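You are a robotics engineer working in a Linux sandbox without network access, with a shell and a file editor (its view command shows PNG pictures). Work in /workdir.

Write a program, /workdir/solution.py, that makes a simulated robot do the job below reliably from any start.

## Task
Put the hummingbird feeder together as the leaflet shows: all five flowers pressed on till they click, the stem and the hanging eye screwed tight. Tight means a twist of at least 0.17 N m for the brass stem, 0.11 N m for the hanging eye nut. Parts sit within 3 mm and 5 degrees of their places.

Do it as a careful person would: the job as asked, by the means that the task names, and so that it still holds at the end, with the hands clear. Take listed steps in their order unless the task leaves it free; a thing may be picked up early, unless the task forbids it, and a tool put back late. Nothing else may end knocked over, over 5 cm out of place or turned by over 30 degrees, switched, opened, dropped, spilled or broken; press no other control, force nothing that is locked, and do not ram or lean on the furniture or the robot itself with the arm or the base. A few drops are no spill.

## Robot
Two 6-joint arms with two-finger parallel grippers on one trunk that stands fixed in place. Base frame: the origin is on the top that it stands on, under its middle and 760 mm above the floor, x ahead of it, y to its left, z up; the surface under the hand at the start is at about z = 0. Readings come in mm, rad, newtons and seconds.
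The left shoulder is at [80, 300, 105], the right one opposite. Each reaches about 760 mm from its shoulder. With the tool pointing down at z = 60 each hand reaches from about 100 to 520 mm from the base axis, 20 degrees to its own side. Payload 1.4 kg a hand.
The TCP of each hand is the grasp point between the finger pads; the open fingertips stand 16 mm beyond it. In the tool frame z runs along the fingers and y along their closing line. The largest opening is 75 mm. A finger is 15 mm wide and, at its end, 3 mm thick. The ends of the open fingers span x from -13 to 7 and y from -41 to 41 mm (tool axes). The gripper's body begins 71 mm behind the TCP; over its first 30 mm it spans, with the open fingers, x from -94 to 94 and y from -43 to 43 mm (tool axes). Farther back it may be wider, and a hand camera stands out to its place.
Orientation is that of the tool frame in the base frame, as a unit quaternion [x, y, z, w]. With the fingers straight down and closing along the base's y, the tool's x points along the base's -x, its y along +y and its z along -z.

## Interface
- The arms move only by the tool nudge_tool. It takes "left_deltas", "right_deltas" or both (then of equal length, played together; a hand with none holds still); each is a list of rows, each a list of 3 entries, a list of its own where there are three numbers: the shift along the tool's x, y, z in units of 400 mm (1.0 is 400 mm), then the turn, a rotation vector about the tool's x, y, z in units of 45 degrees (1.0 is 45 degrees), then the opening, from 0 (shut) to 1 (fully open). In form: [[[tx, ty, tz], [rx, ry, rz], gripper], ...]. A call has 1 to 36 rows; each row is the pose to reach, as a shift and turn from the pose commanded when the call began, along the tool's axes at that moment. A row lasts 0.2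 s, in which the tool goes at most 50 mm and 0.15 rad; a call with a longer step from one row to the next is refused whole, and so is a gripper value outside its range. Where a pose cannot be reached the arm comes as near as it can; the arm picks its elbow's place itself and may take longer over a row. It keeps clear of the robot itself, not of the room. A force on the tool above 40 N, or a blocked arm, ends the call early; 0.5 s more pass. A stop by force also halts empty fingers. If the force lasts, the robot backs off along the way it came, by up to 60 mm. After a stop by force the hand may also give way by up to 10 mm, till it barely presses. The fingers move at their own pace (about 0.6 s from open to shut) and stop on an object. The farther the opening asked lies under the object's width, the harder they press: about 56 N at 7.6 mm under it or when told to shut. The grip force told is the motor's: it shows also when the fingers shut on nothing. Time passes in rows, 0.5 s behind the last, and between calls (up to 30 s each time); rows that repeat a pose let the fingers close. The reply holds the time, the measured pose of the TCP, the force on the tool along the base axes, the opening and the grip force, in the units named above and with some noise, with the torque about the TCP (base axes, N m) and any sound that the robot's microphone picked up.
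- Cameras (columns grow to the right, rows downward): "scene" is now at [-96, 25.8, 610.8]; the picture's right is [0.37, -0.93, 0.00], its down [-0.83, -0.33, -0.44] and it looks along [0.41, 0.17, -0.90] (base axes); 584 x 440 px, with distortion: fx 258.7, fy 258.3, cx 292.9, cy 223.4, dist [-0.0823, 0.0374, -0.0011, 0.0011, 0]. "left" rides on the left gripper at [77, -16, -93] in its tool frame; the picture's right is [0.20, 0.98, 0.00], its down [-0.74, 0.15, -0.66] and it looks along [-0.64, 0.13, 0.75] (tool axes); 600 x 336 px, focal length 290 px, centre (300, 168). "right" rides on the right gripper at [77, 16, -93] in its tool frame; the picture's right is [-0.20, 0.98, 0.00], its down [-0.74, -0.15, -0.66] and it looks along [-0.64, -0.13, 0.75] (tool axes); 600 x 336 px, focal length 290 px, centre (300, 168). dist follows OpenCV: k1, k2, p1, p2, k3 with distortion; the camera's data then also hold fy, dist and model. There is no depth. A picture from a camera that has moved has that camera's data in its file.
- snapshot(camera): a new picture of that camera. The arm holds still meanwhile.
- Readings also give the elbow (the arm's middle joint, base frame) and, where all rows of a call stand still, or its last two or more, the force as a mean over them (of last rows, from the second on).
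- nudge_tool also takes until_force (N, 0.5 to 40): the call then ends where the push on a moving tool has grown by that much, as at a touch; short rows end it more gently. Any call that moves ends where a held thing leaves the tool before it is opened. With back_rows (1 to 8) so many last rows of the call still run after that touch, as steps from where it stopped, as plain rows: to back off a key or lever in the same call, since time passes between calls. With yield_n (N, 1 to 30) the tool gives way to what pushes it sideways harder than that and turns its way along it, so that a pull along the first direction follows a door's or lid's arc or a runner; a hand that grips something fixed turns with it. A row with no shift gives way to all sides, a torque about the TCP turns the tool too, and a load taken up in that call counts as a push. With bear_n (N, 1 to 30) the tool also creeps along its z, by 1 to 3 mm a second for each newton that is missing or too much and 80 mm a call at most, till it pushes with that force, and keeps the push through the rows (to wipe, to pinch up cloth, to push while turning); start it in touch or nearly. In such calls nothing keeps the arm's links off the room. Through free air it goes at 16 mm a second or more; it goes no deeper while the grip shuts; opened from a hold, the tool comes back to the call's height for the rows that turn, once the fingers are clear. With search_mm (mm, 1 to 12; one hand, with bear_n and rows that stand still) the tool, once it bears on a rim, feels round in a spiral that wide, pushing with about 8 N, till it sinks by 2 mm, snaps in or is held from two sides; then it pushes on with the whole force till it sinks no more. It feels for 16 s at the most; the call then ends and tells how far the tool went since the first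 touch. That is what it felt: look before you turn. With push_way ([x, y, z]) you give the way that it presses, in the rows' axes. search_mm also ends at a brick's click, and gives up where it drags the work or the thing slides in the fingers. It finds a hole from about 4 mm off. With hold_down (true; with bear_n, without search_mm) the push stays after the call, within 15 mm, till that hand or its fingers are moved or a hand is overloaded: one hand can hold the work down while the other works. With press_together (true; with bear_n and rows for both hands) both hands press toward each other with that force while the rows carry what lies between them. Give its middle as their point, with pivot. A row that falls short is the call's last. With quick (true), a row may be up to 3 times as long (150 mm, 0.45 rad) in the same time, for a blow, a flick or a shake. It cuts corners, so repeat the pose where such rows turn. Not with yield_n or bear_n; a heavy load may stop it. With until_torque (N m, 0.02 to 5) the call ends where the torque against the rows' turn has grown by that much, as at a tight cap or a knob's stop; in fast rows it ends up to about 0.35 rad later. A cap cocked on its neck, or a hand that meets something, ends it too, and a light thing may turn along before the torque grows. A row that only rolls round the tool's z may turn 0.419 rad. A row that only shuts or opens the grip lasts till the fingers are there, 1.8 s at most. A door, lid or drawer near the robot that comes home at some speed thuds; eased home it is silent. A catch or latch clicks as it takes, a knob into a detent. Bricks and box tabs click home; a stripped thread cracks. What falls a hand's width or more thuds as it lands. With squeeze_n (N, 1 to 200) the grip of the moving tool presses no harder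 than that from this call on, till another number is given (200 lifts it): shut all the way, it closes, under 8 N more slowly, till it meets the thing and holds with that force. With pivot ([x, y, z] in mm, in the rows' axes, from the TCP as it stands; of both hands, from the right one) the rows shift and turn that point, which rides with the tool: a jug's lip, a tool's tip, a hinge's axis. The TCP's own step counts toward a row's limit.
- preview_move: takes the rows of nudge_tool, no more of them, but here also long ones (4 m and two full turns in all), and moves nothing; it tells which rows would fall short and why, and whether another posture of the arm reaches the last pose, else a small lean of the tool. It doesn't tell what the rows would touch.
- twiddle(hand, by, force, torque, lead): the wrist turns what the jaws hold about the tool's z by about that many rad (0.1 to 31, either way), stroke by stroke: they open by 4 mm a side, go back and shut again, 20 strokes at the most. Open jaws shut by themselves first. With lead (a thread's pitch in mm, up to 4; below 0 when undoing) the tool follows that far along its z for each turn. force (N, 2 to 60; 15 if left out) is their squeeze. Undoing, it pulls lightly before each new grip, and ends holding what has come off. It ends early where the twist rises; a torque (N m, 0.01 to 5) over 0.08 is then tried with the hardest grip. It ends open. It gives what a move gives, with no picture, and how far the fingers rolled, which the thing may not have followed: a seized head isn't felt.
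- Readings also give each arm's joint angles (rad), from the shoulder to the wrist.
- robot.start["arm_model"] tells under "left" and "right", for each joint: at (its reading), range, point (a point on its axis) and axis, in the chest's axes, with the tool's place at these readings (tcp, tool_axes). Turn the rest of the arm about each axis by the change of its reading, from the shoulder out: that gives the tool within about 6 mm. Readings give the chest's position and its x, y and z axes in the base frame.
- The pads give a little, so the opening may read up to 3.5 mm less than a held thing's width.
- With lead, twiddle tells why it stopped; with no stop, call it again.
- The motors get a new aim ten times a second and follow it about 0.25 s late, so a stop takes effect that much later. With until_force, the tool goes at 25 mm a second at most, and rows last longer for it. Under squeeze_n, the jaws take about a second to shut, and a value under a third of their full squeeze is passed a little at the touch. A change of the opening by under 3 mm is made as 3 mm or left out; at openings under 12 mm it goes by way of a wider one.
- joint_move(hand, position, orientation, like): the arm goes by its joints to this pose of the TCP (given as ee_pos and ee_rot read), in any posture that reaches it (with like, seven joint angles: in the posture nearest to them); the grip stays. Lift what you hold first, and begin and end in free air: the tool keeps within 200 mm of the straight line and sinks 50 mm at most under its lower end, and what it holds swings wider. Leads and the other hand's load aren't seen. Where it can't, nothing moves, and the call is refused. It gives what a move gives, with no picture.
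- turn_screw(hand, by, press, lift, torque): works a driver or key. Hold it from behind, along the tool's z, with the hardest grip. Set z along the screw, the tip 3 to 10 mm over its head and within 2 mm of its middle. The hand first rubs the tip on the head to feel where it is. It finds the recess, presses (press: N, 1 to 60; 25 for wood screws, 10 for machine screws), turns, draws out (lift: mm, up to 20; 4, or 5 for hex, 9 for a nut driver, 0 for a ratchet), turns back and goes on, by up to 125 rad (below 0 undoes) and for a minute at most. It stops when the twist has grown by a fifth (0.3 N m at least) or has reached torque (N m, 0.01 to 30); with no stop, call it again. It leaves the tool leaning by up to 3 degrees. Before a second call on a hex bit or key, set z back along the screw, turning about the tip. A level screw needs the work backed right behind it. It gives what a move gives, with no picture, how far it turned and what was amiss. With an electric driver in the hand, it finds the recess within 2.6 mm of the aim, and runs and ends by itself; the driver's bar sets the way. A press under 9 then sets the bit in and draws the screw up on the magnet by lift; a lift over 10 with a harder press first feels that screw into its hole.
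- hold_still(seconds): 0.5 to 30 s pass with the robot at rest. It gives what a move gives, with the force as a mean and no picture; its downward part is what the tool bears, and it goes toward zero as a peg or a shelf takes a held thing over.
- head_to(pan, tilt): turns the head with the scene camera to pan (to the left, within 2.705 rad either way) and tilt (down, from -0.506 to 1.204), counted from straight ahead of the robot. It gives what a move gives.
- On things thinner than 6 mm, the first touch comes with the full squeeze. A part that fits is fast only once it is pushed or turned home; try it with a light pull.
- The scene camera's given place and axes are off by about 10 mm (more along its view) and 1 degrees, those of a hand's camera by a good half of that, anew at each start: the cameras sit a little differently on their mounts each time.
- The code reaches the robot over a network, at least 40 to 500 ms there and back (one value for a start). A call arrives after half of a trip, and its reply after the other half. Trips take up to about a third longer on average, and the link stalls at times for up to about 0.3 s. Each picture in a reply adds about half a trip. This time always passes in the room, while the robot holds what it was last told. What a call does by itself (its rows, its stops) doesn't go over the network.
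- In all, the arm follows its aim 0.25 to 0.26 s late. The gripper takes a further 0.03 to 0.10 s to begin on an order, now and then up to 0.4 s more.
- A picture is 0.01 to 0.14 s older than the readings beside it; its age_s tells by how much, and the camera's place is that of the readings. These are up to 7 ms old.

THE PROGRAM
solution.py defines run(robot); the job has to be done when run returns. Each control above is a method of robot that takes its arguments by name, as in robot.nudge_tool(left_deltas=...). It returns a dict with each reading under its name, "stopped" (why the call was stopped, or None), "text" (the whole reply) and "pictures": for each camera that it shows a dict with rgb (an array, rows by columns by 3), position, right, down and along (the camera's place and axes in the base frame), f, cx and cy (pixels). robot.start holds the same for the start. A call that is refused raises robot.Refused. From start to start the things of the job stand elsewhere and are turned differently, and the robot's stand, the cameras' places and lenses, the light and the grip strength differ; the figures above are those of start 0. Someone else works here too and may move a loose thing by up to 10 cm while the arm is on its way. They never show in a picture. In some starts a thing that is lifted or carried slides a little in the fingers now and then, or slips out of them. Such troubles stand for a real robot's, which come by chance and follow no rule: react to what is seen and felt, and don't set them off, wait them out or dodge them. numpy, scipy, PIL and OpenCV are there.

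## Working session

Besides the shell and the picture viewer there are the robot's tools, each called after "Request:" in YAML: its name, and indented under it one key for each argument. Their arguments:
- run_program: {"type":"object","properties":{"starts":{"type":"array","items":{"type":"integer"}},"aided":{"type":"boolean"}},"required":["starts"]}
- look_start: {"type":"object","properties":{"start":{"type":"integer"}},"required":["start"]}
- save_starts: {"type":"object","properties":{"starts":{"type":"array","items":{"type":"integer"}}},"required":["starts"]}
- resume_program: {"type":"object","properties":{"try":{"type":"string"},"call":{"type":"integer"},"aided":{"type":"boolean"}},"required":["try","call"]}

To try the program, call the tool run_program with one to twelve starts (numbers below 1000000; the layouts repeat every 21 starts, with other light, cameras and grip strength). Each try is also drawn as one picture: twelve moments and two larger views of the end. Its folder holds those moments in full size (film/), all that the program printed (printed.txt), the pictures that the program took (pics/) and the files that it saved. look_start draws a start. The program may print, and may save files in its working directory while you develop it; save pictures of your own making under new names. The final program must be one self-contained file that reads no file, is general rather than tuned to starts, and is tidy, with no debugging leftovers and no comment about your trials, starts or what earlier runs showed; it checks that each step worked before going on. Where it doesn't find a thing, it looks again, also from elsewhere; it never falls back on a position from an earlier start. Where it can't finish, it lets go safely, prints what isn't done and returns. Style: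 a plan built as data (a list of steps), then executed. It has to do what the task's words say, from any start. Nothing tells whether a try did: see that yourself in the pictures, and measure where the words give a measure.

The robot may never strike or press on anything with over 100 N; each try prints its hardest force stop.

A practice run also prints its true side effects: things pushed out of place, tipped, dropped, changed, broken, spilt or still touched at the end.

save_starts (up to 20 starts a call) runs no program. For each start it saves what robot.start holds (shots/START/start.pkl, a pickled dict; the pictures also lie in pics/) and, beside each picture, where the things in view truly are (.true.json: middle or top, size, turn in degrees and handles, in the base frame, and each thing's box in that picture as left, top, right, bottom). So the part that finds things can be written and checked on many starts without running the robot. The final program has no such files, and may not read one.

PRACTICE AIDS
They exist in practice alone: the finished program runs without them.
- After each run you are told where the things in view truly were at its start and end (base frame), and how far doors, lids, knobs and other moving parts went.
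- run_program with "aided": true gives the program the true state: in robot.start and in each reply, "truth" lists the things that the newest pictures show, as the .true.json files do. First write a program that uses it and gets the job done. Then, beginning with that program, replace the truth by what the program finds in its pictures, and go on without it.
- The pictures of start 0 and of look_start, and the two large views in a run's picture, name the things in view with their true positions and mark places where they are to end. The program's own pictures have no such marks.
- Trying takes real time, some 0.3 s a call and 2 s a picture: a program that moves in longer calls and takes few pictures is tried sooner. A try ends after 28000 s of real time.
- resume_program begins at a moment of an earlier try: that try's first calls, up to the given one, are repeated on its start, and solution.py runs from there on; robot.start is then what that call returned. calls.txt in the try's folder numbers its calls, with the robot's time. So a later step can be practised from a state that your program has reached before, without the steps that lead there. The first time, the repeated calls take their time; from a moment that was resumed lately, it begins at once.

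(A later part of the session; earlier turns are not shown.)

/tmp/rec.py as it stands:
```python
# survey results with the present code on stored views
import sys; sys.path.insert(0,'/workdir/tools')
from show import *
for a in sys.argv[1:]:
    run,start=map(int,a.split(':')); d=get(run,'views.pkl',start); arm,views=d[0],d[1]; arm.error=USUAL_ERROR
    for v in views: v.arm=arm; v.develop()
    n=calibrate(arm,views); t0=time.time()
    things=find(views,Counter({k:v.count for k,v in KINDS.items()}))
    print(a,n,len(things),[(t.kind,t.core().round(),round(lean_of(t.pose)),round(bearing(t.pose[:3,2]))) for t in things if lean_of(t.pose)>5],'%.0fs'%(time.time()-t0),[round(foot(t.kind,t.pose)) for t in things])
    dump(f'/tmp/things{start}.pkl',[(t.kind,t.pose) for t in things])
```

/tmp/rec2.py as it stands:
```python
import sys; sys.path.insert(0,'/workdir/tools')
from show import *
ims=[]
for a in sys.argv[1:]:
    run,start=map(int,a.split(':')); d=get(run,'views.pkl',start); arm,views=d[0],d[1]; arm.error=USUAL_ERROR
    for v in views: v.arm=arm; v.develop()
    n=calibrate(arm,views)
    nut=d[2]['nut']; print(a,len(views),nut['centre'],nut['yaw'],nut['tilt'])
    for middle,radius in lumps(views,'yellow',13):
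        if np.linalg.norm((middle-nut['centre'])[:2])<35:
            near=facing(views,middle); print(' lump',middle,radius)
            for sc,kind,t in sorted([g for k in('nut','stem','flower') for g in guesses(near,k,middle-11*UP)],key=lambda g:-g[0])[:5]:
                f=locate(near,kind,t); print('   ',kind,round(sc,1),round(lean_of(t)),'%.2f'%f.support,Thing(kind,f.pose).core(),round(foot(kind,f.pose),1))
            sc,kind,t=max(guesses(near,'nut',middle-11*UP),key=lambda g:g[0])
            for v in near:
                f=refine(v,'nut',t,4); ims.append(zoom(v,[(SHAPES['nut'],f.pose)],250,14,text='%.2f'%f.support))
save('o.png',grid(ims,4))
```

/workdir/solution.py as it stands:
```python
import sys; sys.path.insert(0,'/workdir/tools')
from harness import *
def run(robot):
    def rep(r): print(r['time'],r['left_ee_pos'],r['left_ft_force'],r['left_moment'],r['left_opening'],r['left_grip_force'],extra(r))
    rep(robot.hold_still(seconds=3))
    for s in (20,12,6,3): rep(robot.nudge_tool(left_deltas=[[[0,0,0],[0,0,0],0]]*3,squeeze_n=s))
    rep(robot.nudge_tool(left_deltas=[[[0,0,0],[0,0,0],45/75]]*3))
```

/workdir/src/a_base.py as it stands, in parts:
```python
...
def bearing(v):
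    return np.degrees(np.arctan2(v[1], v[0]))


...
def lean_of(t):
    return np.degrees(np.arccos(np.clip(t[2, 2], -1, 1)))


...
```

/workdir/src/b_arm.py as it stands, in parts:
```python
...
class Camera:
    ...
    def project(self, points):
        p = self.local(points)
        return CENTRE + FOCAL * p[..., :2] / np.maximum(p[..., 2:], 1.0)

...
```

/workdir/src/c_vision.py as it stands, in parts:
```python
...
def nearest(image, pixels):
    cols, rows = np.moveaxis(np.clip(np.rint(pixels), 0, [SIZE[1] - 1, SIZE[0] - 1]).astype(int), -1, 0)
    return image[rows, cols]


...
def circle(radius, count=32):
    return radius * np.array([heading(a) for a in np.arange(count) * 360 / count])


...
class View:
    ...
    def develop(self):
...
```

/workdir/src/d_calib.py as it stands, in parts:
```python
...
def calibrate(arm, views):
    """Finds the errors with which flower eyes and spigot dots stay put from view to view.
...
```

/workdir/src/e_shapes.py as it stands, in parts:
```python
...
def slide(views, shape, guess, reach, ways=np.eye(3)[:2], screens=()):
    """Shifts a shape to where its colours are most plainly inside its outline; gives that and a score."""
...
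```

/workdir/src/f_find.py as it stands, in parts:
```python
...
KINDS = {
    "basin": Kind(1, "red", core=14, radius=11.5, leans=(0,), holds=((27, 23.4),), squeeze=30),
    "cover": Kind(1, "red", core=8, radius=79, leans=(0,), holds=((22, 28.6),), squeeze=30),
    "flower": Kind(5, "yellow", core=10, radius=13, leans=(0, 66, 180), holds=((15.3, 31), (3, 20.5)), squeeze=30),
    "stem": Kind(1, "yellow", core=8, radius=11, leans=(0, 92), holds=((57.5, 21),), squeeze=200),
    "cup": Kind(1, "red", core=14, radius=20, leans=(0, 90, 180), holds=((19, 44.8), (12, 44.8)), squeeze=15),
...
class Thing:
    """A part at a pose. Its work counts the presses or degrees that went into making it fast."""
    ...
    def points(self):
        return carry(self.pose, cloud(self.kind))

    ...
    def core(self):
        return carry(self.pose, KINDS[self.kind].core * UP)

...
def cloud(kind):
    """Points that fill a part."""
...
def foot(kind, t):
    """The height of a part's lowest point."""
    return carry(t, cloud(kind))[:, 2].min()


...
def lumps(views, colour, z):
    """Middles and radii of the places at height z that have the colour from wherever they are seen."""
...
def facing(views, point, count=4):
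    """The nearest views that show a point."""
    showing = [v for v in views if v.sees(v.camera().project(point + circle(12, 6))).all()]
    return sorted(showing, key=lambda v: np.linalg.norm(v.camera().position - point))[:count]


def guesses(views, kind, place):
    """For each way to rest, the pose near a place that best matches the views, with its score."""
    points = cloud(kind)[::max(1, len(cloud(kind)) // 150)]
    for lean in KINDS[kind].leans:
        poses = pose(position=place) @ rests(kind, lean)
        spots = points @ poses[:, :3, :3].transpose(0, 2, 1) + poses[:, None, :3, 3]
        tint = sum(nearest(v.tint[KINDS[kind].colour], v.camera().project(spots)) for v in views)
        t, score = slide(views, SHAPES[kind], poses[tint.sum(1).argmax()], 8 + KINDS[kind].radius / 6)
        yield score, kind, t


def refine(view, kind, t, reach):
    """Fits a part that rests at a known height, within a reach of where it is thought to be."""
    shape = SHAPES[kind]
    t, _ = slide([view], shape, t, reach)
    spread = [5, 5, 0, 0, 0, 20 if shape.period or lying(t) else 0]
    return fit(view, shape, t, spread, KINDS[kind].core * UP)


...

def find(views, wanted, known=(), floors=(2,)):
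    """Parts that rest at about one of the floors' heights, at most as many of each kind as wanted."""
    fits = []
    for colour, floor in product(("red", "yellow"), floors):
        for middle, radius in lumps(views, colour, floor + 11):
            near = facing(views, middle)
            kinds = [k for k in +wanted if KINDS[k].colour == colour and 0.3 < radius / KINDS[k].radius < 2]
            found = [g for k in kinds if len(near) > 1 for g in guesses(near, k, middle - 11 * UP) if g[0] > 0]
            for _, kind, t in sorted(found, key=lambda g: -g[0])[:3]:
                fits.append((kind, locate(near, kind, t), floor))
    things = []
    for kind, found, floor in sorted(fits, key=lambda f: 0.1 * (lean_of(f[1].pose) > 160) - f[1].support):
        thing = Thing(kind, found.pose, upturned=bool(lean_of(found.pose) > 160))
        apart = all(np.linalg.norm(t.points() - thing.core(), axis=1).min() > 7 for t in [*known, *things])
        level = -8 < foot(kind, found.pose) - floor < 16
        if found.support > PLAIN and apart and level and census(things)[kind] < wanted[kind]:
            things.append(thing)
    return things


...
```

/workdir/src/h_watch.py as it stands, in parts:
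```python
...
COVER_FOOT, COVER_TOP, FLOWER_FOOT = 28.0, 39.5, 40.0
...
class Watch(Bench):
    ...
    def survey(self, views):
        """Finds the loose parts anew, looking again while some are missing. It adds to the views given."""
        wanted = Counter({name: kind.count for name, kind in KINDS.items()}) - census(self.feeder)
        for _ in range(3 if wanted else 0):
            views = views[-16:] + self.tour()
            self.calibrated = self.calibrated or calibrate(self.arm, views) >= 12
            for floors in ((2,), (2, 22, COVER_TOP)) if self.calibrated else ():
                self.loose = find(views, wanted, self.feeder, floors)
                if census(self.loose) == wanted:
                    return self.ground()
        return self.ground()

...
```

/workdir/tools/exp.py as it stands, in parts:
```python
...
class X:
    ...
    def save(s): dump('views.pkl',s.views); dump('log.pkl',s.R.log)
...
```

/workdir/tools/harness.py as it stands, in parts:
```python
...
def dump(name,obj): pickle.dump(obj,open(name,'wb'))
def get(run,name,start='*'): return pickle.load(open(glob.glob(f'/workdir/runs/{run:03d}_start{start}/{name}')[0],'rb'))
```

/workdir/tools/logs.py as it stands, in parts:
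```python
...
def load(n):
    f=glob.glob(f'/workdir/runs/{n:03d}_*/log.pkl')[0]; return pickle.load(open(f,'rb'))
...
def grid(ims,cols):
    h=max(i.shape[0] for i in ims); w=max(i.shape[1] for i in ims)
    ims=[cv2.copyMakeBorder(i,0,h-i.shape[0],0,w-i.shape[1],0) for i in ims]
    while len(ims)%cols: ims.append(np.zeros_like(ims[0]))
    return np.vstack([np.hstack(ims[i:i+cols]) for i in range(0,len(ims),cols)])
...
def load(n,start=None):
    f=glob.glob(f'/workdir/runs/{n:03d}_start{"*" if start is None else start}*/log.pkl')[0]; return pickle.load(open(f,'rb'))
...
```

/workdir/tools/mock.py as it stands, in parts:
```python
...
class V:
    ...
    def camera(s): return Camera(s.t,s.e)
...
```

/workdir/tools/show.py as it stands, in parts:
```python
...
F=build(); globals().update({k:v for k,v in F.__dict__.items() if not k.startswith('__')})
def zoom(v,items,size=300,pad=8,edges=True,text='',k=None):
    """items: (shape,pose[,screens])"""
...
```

View /workdir/view/o.png

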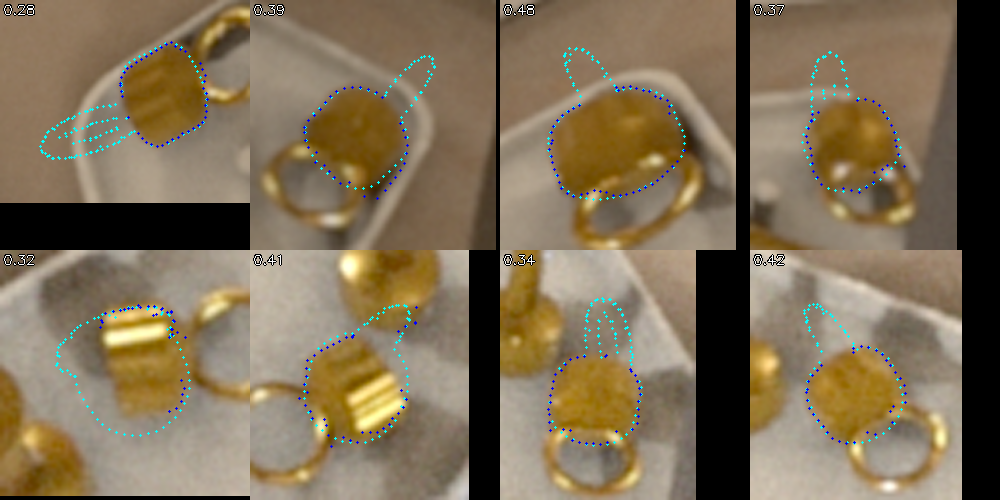

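```bash
cd /workdir; python3 - <<'E'
def sub(f,a,b):
    s=open(f).read(); assert s.count(a)==1,(f,a,s.count(a)); open(f,'w').write(s.replace(a,b))
f='/workdir/src/f_find.py'
sub(f,'''    points = cloud(kind)[::max(1, len(cloud(kind)) // 150)]
''','''    points = cloud(kind)[np.random.default_rng(0).permutation(len(cloud(kind)))[:100]]
    offsets = np.r_[np.zeros((1, 3)), circle(2.5, 6), circle(5, 12)]
''')
sub(f,'''        tint = sum(nearest(v.tint[KINDS[kind].colour], v.camera().project(spots)) for v in views)
        t, score = slide(views, SHAPES[kind], poses[tint.sum(1).argmax()], 8 + KINDS[kind].radius / 6)
        yield score, kind, t
''','''        tint = np.array([sum(nearest(v.tint[KINDS[kind].colour], v.camera().project(spots + offset)) for v in views)
                         for offset in offsets]).sum(2)
        t, score = slide(views, SHAPES[kind], poses[tint.max(0).argmax()], 8 + KINDS[kind].radius / 6)
        yield score, kind, t
''')
sub(f,'floors=(2,)','floors=(3,)')
sub('/workdir/src/h_watch.py','((2,), (2, 22, COVER_TOP))','((3,), (3, 22, COVER_TOP))')
sub('/tmp/rec2.py',"middle-11*UP)],key","middle-10*UP)],key")
sub('/tmp/rec2.py',"middle-11*UP),key","middle-10*UP),key")
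E
python3 /tmp/rec2.py 27:2 28:19 28:14 28:17;  python3 /tmp/rec.py 27:1 27:2 28:9 28:0 > /tmp/r1.txt 2>&1 & python3 /tmp/rec.py 28:14 28:16 28:17 28:19 > /tmp/r2.txt 2>&1; wait; cat /tmp/r1.txt /tmp/r2.txt
```

```text
27:2 19 [401.0, 115.0, 16.0] -96.0 90
 lump [412. 116.  13.] 10.537202
    nut 35.9 90 0.77 [414.29 116.38  13.86] 1.8
    flower 10.1 66 0.42 [416.04 115.29  16.09] 2.4
    flower 4.6 180 0.42 [413.59 116.49   9.79] 3.3
    flower 4.0 0 0.39 [410.11 114.24  12.78] 2.8
    nut 2.3 0 0.36 [414.51 116.33  15.11] 8.1
28:19 19 [303.0, 137.0, 16.0] -114.0 90
 lump [310. 132.  13.] 11.096713
    flower 8.9 66 0.49 [312.59 132.42  13.19] -0.5
    nut 6.4 0 0.36 [311.39 132.75  14.24] 7.2
    nut 5.1 90 0.38 [311.23 132.7   15.3 ] 2.2
    flower 5.0 180 0.38 [309.74 133.06  11.34] 4.8
    flower 4.0 0 0.36 [313.47 125.71   1.1 ] -8.9
28:14 19 [350.0, 123.0, 16.0] 122.0 90
 lump [338. 110.  13.] 9.717301
    nut 52.4 90 0.85 [336.75 112.03  15.23] 3.1
    flower 15.1 66 0.55 [337.56 110.41  16.74] 3.1
    nut 7.5 0 0.37 [339.38 112.01   9.71] 2.7
    flower 5.5 180 0.38 [339.13 111.53   9.14] 2.6
    flower 5.3 0 0.33 [336.34 110.36  15.31] 5.3
28:17 19 [322.0, 128.0, 16.0] 109.0 90
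 lump [300. 124.  13.] 8.732903
    nut 52.0 90 0.89 [299.31 123.76  15.49] 3.4
    flower 11.8 66 0.39 [299.72 124.76  15.89] 2.2
    flower 5.0 0 0.38 [300.71 121.52  15.01] 5.0
    nut 4.5 0 0.42 [300.14 124.25  15.83] 8.8
    flower 3.9 180 0.35 [299.18 121.79  12.61] 6.1
27:1 63 10 [('stem', array([419., 135.,  15.]), 92, 126)] 6s [4, 3, 4, 4, 3, 6, 3, 3, 3, -2]
27:2 57 9 [('stem', array([416., 210.,  14.]), 92, -120), ('nut', array([414., 116.,  14.]), 90, 174)] 5s [4, 4, 2, 3, 3, 4, 5, 2, 2]
28:9 61 10 [('stem', array([304., 189.,  16.]), 92, -20)] 6s [4, 4, 5, 3, 4, 3, 4, 6, 3, -1]
28:0 46 9 [] 7s [5, 3, 4, 4, 4, 5, 4, 8, -1]
28:14 64 10 [('nut', array([337., 112.,  15.]), 90, 32)] 5s [2, 3, 3, 3, 4, 2, 4, 6, 3, -3]
28:16 64 9 [] 5s [3, 2, 3, 3, 5, 4, 2, 2, -1]
28:17 59 10 [('nut', array([299., 124.,  15.]), 90, 19)] 5s [4, 4, 3, 4, 3, 3, 5, 3, 3, -3]
28:19 63 9 [('flower', array([272., 203.,  23.]), 180, -13)] 6s [4, 4, 4, 3, 4, 3, 3, 0, 16]
```

View /workdir/view/o.png

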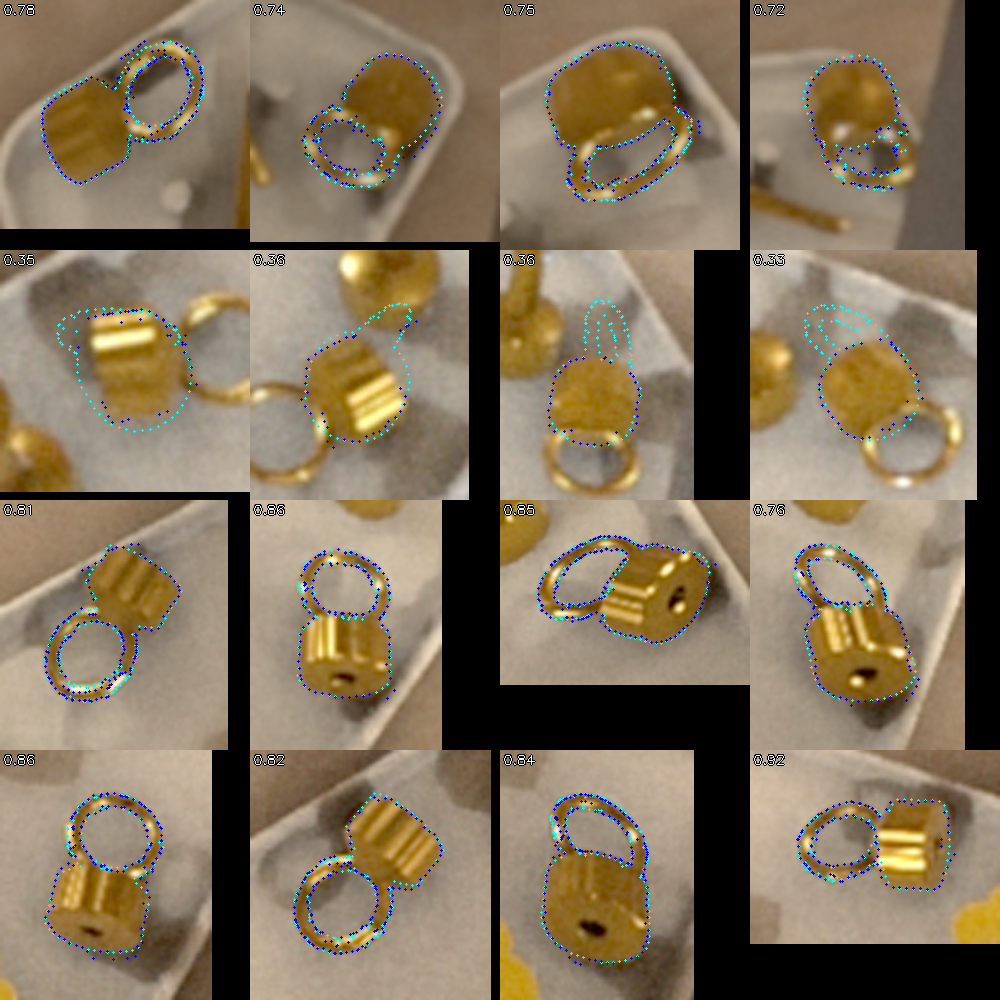

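```bash
cd /workdir; cat > tools/tfind.py <<'E'
"""finder bench: python3 tools/tfind.py [-v] 27:1 ..."""
import sys; sys.path.insert(0,'/workdir/tools')
from show import *
import os
def data(a):
    run,start=map(int,a.split(':')); d=get(run,'views.pkl',start)
    if isinstance(d,tuple): arm,views=d[0],d[1]; T=[(k,t) for k,t in d[2].items() if k in KINDS]+[('flower',t) for t in d[2]['flowers'].values()]
    else:
        views=[]
        for v in d:
            if 'tour' in v.tag or v.tag.endswith('survey'): views.append(v)
            if len(views)==14: break
        arm=views[0].arm; T={}
        for v in views:
            for t in v.truth or []:
                k={'feeder basin':'basin','feeder cover':'cover','ant moat cup':'cup','yellow flower port':'flower','brass stem':'stem','hanging eye nut':'nut'}.get(t['name'])
                if k: T[k,tuple(round(c/20) for c in t['centre']) if k=='flower' else 0]=(k,t)
        T=list(T.values())
    f=f'/tmp/cal{run}_{start}.pkl'; arm.error=USUAL_ERROR
    if os.path.exists(f): arm.error=pickle.load(open(f,'rb'))
    for v in views: v.arm=arm; v.develop()
    if not os.path.exists(f): calibrate(arm,views); dump(f,arm.error)
    return views,T
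def mid(t): p=t.points(); return (p.min(0)+p.max(0))/2
if __name__=='__main__':
  for a in sys.argv[1:]:
    views,T=data(a)
    for name,vs in (('all',views),)+((('2/3',[v for i,v in enumerate(views) if i%3]),) if len(views)>14 else ()):
        calls=[]; _l=F.locate
        def loc(v,k,t): r=_l(v,k,t); calls.append((k,r)); return r
        F.locate=loc; t0=time.time(); things=find(vs,Counter({k:v.count for k,v in KINDS.items()})); F.locate=_l; dt=time.time()-t0
        off=np.median([min(((mid(t)-u['centre'])[:2] for k,u in T if k==t.kind),key=np.linalg.norm,default=np.zeros(2)) for t in things],0); out=[]; sup=[]
        for k,u in T:
            c=np.r_[u['centre'][:2]+off]; m=[t for t in things if t.kind==k and np.linalg.norm(mid(t)[:2]-c)<7 and abs(lean_of(t.pose)-u['tilt'])<20]
            near=[(kk,r) for kk,r in calls if np.linalg.norm(Thing(kk,r.pose).core()[:2]-c)<50 and Thing(kk,r.pose).points()[:,:2].__sub__(c).__abs__().sum(1).min()<10]
            if m: sup.append('%s%.2f'%(k[:2],next(r.support for kk,r in calls if r.pose is m[0].pose)))
            else: out.append(f"MISS {k}{u['centre']}t{u['tilt']}: "+' '.join('%s/%.0f s%.2f z%.0f'%(kk,lean_of(r.pose),r.support,foot(kk,r.pose)) for kk,r in near))
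        print(a,name,len(things),'%.0fs'%dt,' '.join(sup),*out,sep=' ')
E
cat > /tmp/tf.sh <<'E'
cd /workdir; python3 tools/tfind.py 27:1 27:2 27:4 28:9 28:0 30:2 > /tmp/r1.txt 2>&1 & python3 tools/tfind.py 28:14 28:16 28:17 28:19 30:7 > /tmp/r2.txt 2>&1; wait; cat /tmp/r1.txt /tmp/r2.txt
E
sh /tmp/tf.sh
```

```text
27:1 all 10 6s ba0.93 co0.66 cu0.91 st0.92 nu0.93 fl0.99 fl0.98 fl0.99 fl0.99 fl0.97
27:1 2/3 10 5s ba0.93 co0.66 cu0.96 st0.77 nu0.93 fl0.99 fl0.98 fl0.98 fl0.98 fl0.98
27:2 all 9 5s ba0.93 cu0.86 st0.98 nu0.77 fl0.99 fl0.99 fl0.95 fl0.93 fl0.96 MISS cover[293.0, 447.0, 15.0]t0: cover/0 s0.82 z-6
27:2 2/3 10 5s ba0.90 co0.64 cu0.78 st0.98 nu0.63 fl0.99 fl0.99 fl0.98 fl0.92 fl0.96
27:4 all 10 5s ba0.93 co0.76 cu0.97 st0.95 nu0.91 fl0.93 fl0.95 fl0.99 fl0.98 fl0.96
27:4 2/3 10 4s ba0.91 co0.61 cu0.94 st0.95 nu0.92 fl0.94 fl0.99 fl0.99 fl0.98 fl0.94
28:9 all 10 6s ba0.88 co0.71 cu0.94 st0.84 nu0.91 fl0.98 fl0.97 fl0.98 fl0.97 fl0.99
28:9 2/3 9 5s ba0.81 co0.61 cu0.96 nu0.91 fl0.98 fl0.98 fl0.98 fl0.97 fl0.97 MISS stem[337.0, 170.0, 15.0]t92: nut/0 s0.58 z-3 nut/90 s0.45 z3 flower/66 s0.36 z5
28:0 all 9 7s ba0.91 co0.63 cu0.95 st0.94 nu0.93 fl0.96 fl0.99 fl0.94 fl0.96 MISS flower[228.0, 201.0, 13.0]t0: flower/0 s0.49 z4 flower/66 s0.48 z4 nut/0 s0.47 z10
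28:0 2/3 10 5s ba0.91 co0.61 cu0.97 st0.96 nu0.92 fl0.94 fl0.95 fl0.96 fl0.94 MISS flower[228.0, 201.0, 13.0]t0: flower/0 s0.49 z4 flower/66 s0.48 z4 nut/0 s0.47 z10
30:2 all 10 5s ba0.93 co0.80 cu0.87 fl0.74 fl0.98 fl0.98 fl0.96 fl0.98 st0.98 nu0.74
28:14 all 10 5s ba0.91 co0.66 cu0.96 st0.93 nu0.85 fl0.96 fl0.98 fl0.97 fl0.99 fl1.00
28:14 2/3 9 5s ba0.88 co0.62 cu0.96 st0.95 fl0.98 fl0.98 fl0.98 fl0.98 fl1.00 MISS nut[350.0, 123.0, 16.0]t90: flower/66 s0.51 z-0 nut/90 s0.50 z4 flower/180 s0.35 z4
28:16 all 9 5s ba0.95 co0.57 cu0.84 nu0.86 fl0.97 fl0.96 fl0.99 fl0.89 fl0.97 MISS stem[370.0, 166.0, 15.0]t92: nut/90 s0.40 z0 flower/66 s0.32 z-1 nut/90 s0.50 z4
28:16 2/3 10 5s ba0.95 co0.60 cu0.83 st0.94 nu0.84 fl0.98 fl0.96 fl0.99 fl0.99 fl0.97
28:17 all 10 5s ba0.93 co0.72 cu0.89 st0.97 nu0.89 fl1.00 fl1.00 fl0.98 fl0.96 fl0.96
28:17 2/3 9 5s ba0.93 co0.65 cu0.88 st0.95 fl0.99 fl1.00 fl0.98 fl0.95 fl0.94 MISS nut[322.0, 128.0, 16.0]t90: flower/66 s0.41 z2 flower/180 s0.38 z6 flower/0 s0.33 z3
28:19 all 9 5s ba0.94 co0.70 cu0.89 st0.89 fl0.98 fl0.98 fl0.97 fl0.99 MISS nut[303.0, 137.0, 16.0]t90: flower/66 s0.49 z-0 nut/0 s0.36 z7 nut/90 s0.38 z2 MISS flower[278.0, 201.0, 13.0]t0: flower/0 s0.47 z1 flower/180 s0.64 z16 flower/66 s0.41 z7
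28:19 2/3 9 5s ba0.95 co0.65 cu0.89 st0.95 fl0.97 fl0.99 fl0.98 fl0.99 fl1.00 MISS nut[303.0, 137.0, 16.0]t90: flower/66 s0.36 z6 nut/90 s0.46 z-1 stem/92 s0.35 z7
30:7 all 10 5s ba0.93 co0.85 cu0.96 fl0.98 fl0.99 fl0.97 fl0.97 st0.95 nu0.95 MISS flower[328.0, 201.0, 13.0]t0: flower/0 s0.77 z3 flower/66 s0.78 z1 flower/180 s0.49 z10
```

```bash
cd /workdir; cat > /tmp/d.py <<'E'
import sys; sys.path.insert(0,'/workdir/tools')
from tfind import *
ims=[]
for a,c in (('28:0',(228,201)),('28:19',(278,201)),('30:7',(328,201))):
    views,T=data(a)
    L=lumps(views,'yellow',14); print(a,[(m[:2].tolist(),round(float(r),1)) for m,r in L])
    middle=min(L,key=lambda l:np.linalg.norm(l[0][:2]-c))[0]; near=facing(views,middle)
    sc,k,t=next(guesses(near,'flower',middle-11*UP)); print(sc,t[:3,3],bearing(t[:3,0]))
    for v in near:
        f=refine(v,'flower',t,4); ims.append(zoom(v,[(SHAPES['flower'],f.pose)],250,30,text='%.2f'%f.support))
save('o.png',grid(ims,4))
E
python3 /tmp/d.py
```

```text
28:0 [([144.0, 198.0], 13.0), ([146.0, 262.0], 12.7), ([156.0, 136.0], 12.9), ([204.0, 200.0], 13.3), ([206.0, 140.0], 10.1), ([206.0, 262.0], 13.3), ([276.0, 140.0], 10.8), ([462.0, 162.0], 3.5), ([464.0, 52.0], 5.8), ([498.0, 140.0], 10.8), ([498.0, 182.0], 4.9)]
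19.042012279692152 [205.45 200.     3.  ] 29.999999999999996
28:19 [([210.0, 264.0], 13.0), ([212.0, 202.0], 13.1), ([230.0, 124.0], 14.0), ([272.0, 202.0], 13.4), ([272.0, 264.0], 13.5), ([310.0, 132.0], 10.9), ([342.0, 144.0], 11.4)]
19.803269624710083 [272. 202.   3.] 29.999999999999996
30:7 [([268.0, 268.0], 13.7), ([270.0, 206.0], 13.0), ([272.0, 144.0], 13.4), ([330.0, 208.0], 13.4), ([330.0, 268.0], 14.3), ([334.0, 146.0], 10.4), ([404.0, 148.0], 11.7)]
17.11344838064232 [331.45 206.55   3.  ] 29.999999999999996
```

View /workdir/view/o.png

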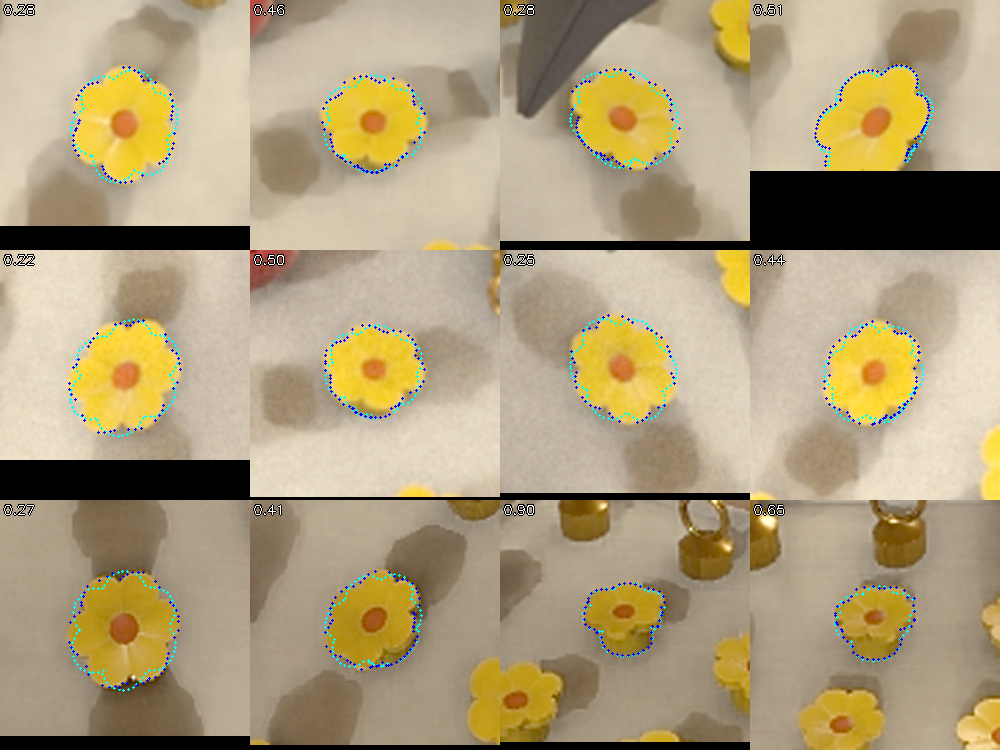

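```bash
cd /workdir; python3 - <<'E'
def sub(f,a,b):
    s=open(f).read(); assert s.count(a)==1,(f,a,s.count(a)); open(f,'w').write(s.replace(a,b))
f='/workdir/src/f_find.py'
sub(f,'''        t, score = slide(views, SHAPES[kind], poses[tint.max(0).argmax()], 8 + KINDS[kind].radius / 6)
        yield score, kind, t
''','''        likely, axis = [], 2 if 0 < lean < 180 else 0
        for t in poses[np.argsort(-tint.max(0))]:
            if len(likely) < 6 and all(t[:3, axis] @ other[:3, axis] < 0.975 for other in likely):
                likely.append(t)
        t, score = max((slide(views, SHAPES[kind], t, 8 + KINDS[kind].radius / 6) for t in likely), key=lambda s: s[1])
        yield score, kind, t
''')
sub(f,'''sum(nearest(v.tint[KINDS[kind].colour], v.camera().project(spots + offset)) for v in views)
                         for offset in offsets]).sum(2)''','''sum(nearest(image, camera.project(spots + offset)) for image, camera in images)
                         for offset in offsets]).sum(2)''')
sub(f,'''    offsets = np.r_[np.zeros((1, 3)), circle(2.5, 6), circle(5, 12)]
''','''    offsets = np.r_[np.zeros((1, 3)), circle(2.5, 6), circle(5, 12)]
    images = [(np.minimum(view.tint[KINDS[kind].colour], 0.55), view.camera()) for view in views]
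''')
sub(f,'level = -8 < foot(kind, found.pose) - floor < 16','level = -12 < foot(kind, found.pose) - floor < 12')
E
sh /tmp/tf.sh
```

```text
27:1 all 10 6s ba0.93 co0.67 cu0.91 st0.92 nu0.93 fl0.99 fl0.98 fl0.99 fl0.99 fl0.98
27:1 2/3 10 5s ba0.93 co0.67 cu0.98 st0.74 nu0.93 fl0.99 fl0.98 fl0.98 fl0.98 fl0.98
27:2 all 10 5s ba0.93 co0.83 cu0.86 st0.98 nu0.77 fl0.99 fl0.99 fl0.96 fl0.92 fl0.96
27:2 2/3 10 5s ba0.90 co0.64 cu0.78 st0.98 nu0.81 fl0.99 fl0.99 fl0.98 fl0.93 fl0.96
27:4 all 10 5s ba0.93 co0.76 cu0.97 st0.95 nu0.91 fl0.94 fl0.97 fl0.99 fl0.98 fl0.96
27:4 2/3 10 5s ba0.91 co0.61 cu0.94 st0.95 nu0.92 fl0.94 fl0.99 fl0.99 fl0.98 fl0.94
28:9 all 10 6s ba0.88 co0.71 cu0.94 st0.84 nu0.91 fl0.98 fl0.96 fl0.98 fl0.97 fl0.99
28:9 2/3 10 5s ba0.81 co0.61 cu0.95 st0.84 nu0.91 fl0.98 fl0.97 fl0.98 fl0.97 fl0.97
28:0 all 10 7s ba0.91 co0.63 cu0.95 st0.94 nu0.93 fl0.96 fl0.99 fl0.98 fl0.97 fl0.97
28:0 2/3 10 5s ba0.91 co0.62 cu0.97 st0.96 nu0.92 fl0.94 fl0.95 fl0.98 fl0.94 fl0.97
30:2 all 10 5s ba0.93 co0.80 cu0.87 fl0.99 fl0.98 fl0.98 fl0.97 fl0.98 st0.98 nu0.74
28:14 all 10 5s ba0.91 co0.66 cu0.96 st0.93 nu0.85 fl0.98 fl0.99 fl0.97 fl0.99 fl0.99
28:14 2/3 10 5s ba0.88 co0.62 cu0.96 st0.95 nu0.87 fl0.98 fl0.99 fl0.98 fl0.97 fl0.99
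28:16 all 10 6s ba0.95 co0.58 cu0.85 st0.95 nu0.86 fl0.97 fl0.96 fl0.99 fl0.99 fl0.96
28:16 2/3 10 5s ba0.95 co0.60 cu0.84 st0.94 nu0.84 fl0.98 fl0.96 fl0.99 fl0.99 fl0.97
28:17 all 10 5s ba0.93 co0.72 cu0.89 st0.97 nu0.89 fl1.00 fl1.00 fl0.98 fl0.96 fl0.98
28:17 2/3 10 5s ba0.93 co0.65 cu0.88 st0.95 nu0.88 fl0.99 fl1.00 fl0.98 fl0.95 fl0.98
28:19 all 10 5s ba0.94 co0.70 cu0.89 st0.89 nu0.92 fl0.96 fl0.98 fl0.97 fl0.99 fl1.00
28:19 2/3 10 5s ba0.95 co0.66 cu0.89 st0.95 nu0.90 fl0.95 fl0.99 fl0.97 fl0.99 fl1.00
30:7 all 10 5s ba0.93 co0.85 cu0.96 fl0.98 fl0.99 fl0.98 fl0.98 fl0.96 st0.95 nu0.95
```

```bash
cd /workdir; ls; ls src tools; wc src/*; cat tools/devrun.py tools/harness.py
```

```text
old
pics
runs
shots
solution.py
src
start0
tools
view
src:
a_base.py
b_arm.py
c_vision.py
d_calib.py
e_shapes.py
f_find.py
g_motion.py
h_watch.py
i_job.py

tools:
__pycache__
ba1.py
ba2.py
ba3.py
ba4.py
ba5.py
ba6.py
dev.py
devrun.py
exp.py
feat.py
fing.py
fing2.py
harness.py
kin.py
logs.py
mock.py
mont.py
obs.py
overview.py
pickviews.py
seated.py
shapefit.py
show.py
tfind.py
  118   453  3387 src/a_base.py
  229  1128  9889 src/b_arm.py
  163   993  7670 src/c_vision.py
  110   661  5502 src/d_calib.py
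  162  1047  8370 src/e_shapes.py
  193  1094  8481 src/f_find.py
  209  1274 10393 src/g_motion.py
  171  1227  9820 src/h_watch.py
  364  1962 17313 src/i_job.py
 1719  9839 80825 total
"""runs the sources with logging; solution.py in development only imports this"""
import sys; sys.path.insert(0,'/workdir/tools')
from harness import *
F=build(); globals().update({k:v for k,v in F.__dict__.items() if not k.startswith('__')})
class D: views=[]; R=None; job=None; t0=0; stack=[]; out=None
def log(*a):
    print(f'[{D.R.n}]',*a,file=D.out,flush=True)
def tr(v,*names):
    return ' '.join(f"{t['name'].split()[-1]}{[int(a) for a in t['centre']]}t{t['tilt']}y{t['yaw']:.0f}" for n in names for t in (getattr(v,'truth',None) or []) if t['name'].endswith('port' if n=='flower' else n))
def wrapm(cls,name,after=None,before=None):
    f=getattr(cls,name)
    def g(self,*a,**k):
        D.stack.append(name); pre=before(self,*a,**k) if before else None
        try: r=f(self,*a,**k)
        except Trouble as e:
            if not getattr(e,'seen',0): e.seen=1; log('TROUBLE',e,'in','>'.join(D.stack),'|',extra(D.R.last)); print(D.R.n,'>'.join(D.stack))
            raise
        finally: D.stack.pop()
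        if after: after(self,r,pre,*a,**k)
        return r
    setattr(cls,name,g); return g
def onlook(arm,v,pre):
    v.truth=D.R.last.get('truth'); v.n=D.R.n; v.tag='>'.join(D.stack); v.fits=[]; v.error=arm.error.copy(); D.views.append(v)
wrapm(Arm,'look',onlook)
_fit=F.fit
def fit2(view,shape,t,*a,**k):
    r=_fit(view,shape,t,*a,**k)
    if 'survey' not in D.stack or 'sight_feeder' in D.stack:
        name=next((n for n,s in SHAPES.items() if s is shape),'feeder')
        view.fits.append(dict(name=name,shape=shape if name=='feeder' else None,t=t,a=a,k=k,pose=r.pose,support=r.support,why=D.stack[-1]))
        log('  fit',D.stack[-1],name,'s%.2f'%r.support,r.pose[:3,3].round(1),'lean %.1f yaw %.0f'%(lean_of(r.pose),bearing(r.pose[:3,0])),'marks',''.join(s[0]+str(i) for s,i in r.marks),'|',tr(view,'basin' if name=='feeder' else name) if name!='flower' else '')
    return r
F.fit=fit2
def onsend(arm,r,pre,rows,**k):
    e=extra(arm.reply)
    if e and ('heard' in e.lower() or 'sound' in e.lower() or arm.reply['stopped']): log('   text',e[:200])
wrapm(Arm,'send',onsend)
def onhome(arm,r,pre,goal): log('  home miss',(arm.where()-goal)[:3,3],'bias',(r-goal)[:2,3],'calls',D.R.n-pre)
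wrapm(Arm,'home_in',onhome,lambda s,g:D.R.n)
def things(j): return '; '.join(f'{t.kind}{t.pose[:3,3].round().astype(int).tolist()}l{lean_of(t.pose):.0f}' for t in j.loose)
wrapm(Job,'survey',lambda j,r,p,k:log('survey',things(j),'err',j.arm.error))
def onpick(j,r,p,thing,tool): log('picked',thing.kind,'az %.0f'%wrap(azimuth_of(tool)-j.arm.outward(tool[:3,3])),'w',j.arm.width(),'grip',j.held.grip().round(1))
wrapm(Job,'pick',onpick)
wrapm(Job,'sight_held',lambda j,r,p,v:log('  held grip',j.held.grip().round(1),'axis',j.held.pose[:3,2].round(3)))
def onlower(j,r,p,step,az,off):
    log('lower',step.kind,r,'height %.1f (entry %.1f rest %.1f)'%(j.height(),step.entry,step.rest),'off',off[:2],'F',j.arm.reply['left_ft_force'])
    if D.probe:
        v=j.arm.look(); keep=j.held.pose.copy(),[t.pose.copy() for t in j.feeder]
        try:
            j.sight_held(v); j.sight_feeder(v,j.seat(step,step.entry)); d=spin(UP,-az)@((v.tool()@j.held.pose)[:3,3]-carry(j.feeder[0].pose,j.seat(step,step.rest)))
            log('SEATED' if r else 'MISSED',step.kind,d)
        except Trouble: pass
        j.held.pose=keep[0]
        for t,p in zip(j.feeder,keep[1]): t.pose=p
D.probe=True
wrapm(Job,'lower',onlower)
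wrapm(Job,'regrip',lambda j,r,p,th,tool:log('  regrip w',j.arm.width(),'miss',(j.arm.where()-tool)[:3,3].round(1),'before: twist %.2f az %.0f'%p),lambda j,th,tool:(j.arm.twist(),wrap(azimuth_of(j.arm.where())-j.arm.outward(th.grip()))))
_tw=Arm.twist
def tw(arm):
    r=_tw(arm)
    if D.stack and D.stack[-1]=='tighten': log('  twist %.2f'%r,'M',arm.reply['left_moment'][2],'az %.1f'%azimuth_of(arm.where()))
    return r
Arm.twist=tw
wrapm(Job,'tighten',lambda j,r,p,*a:log('tighten',r))
for n in ('travel','look_at','put_down','stand_up','fetch','align','align_cover','set_on','take_hold','inspect','sight_feeder','free_hand','let_go','find_feeder','close_on'): wrapm(Job,n)
wrapm(Job,'upending',lambda j,r,p,t:log('upending',None if r is None else (r[1],r[0][:3,2])))
for n in ('clip','screw'):
    old=getattr(Job,n); new=wrapm(Job,n,lambda j,r,p,th,st:log('fast',th.kind,'push',j.arm.push,'F',j.arm.reply['left_ft_force']))
    for s in PLAN:
        if s.finish is old: s.finish=new
def ondo(j,r,p,step,number):
    log('DONE',step.text,'t',j.arm.reply['time'],'real %.0f'%(time.time()-D.t0),tr(D.views[-1],step.kind,'basin'))
    dump(f'job{number+1}.ck',(j,D.R.n))
wrapm(Job,'do',ondo)
def save_all():
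    for v in D.views:
        for k in ('ratio','tint','channels','mask','solid','hidden'): v.__dict__.pop(k,None)
    dump('views.pkl',D.views); dump('log.pkl',D.R.log)
def run(robot,resume=None):
    D.R=Logged(robot); D.t0=time.time(); D.out=open('dev.txt','w')
    try:
        if resume is None: F.run(D.R)
        else:
            job,D.R.n=get(resume[0],f'job{resume[2]}.ck',resume[1]); job.arm.robot=D.R
            for number,step in list(enumerate(PLAN))[resume[2]:]:
                if not attempt(job,step,number): print('not done',step.text); break
    finally: save_all(); print('real %.0f s'%(time.time()-D.t0))
"""dev harness: logging robot + loader of the concatenated sources"""
import sys,glob,pickle,types,time,traceback,numpy as np
np.set_printoptions(suppress=True,linewidth=200,precision=2)
def source(upto='z'):
    return '\n\n\n'.join(open(f).read().strip() for f in sorted(glob.glob('/workdir/src/[a-z]_*.py')) if f.split('/')[-1][0]<=upto)+'\n'
def build():
    m=types.ModuleType('feeder'); sys.modules['feeder']=m
    for f in sorted(glob.glob('/workdir/src/[a-z]_*.py')): exec(compile(open(f).read(),f,'exec'),m.__dict__)
    return m
KEYS=('time:','left_','right_','chest','head pan','left joints allow','right joints allow','truth')
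def extra(r): return ' | '.join(l for l in r['text'].split('\n') if l.strip() and not l.startswith(KEYS))[:500]
class Logged:
    def __init__(s,robot): s._r=robot; s.start=robot.start; s.Refused=robot.Refused; s.log=[]; s.n=0; s.last=robot.start
    def __getstate__(s): return {'n':s.n}
    def __getattr__(s,name):
        if name.startswith('_'): raise AttributeError(name)
        def call(**kw):
            s.n+=1
            r=getattr(s._r,name)(**kw); s.last=r
            s.log.append(dict(n=s.n,name=name,kw=kw,r={k:v for k,v in r.items() if k!='pictures'})); return r
        return call
def dump(name,obj): pickle.dump(obj,open(name,'wb'))
def get(run,name,start='*'): return pickle.load(open(glob.glob(f'/workdir/runs/{run:03d}_start{start}/{name}')[0],'rb'))
```

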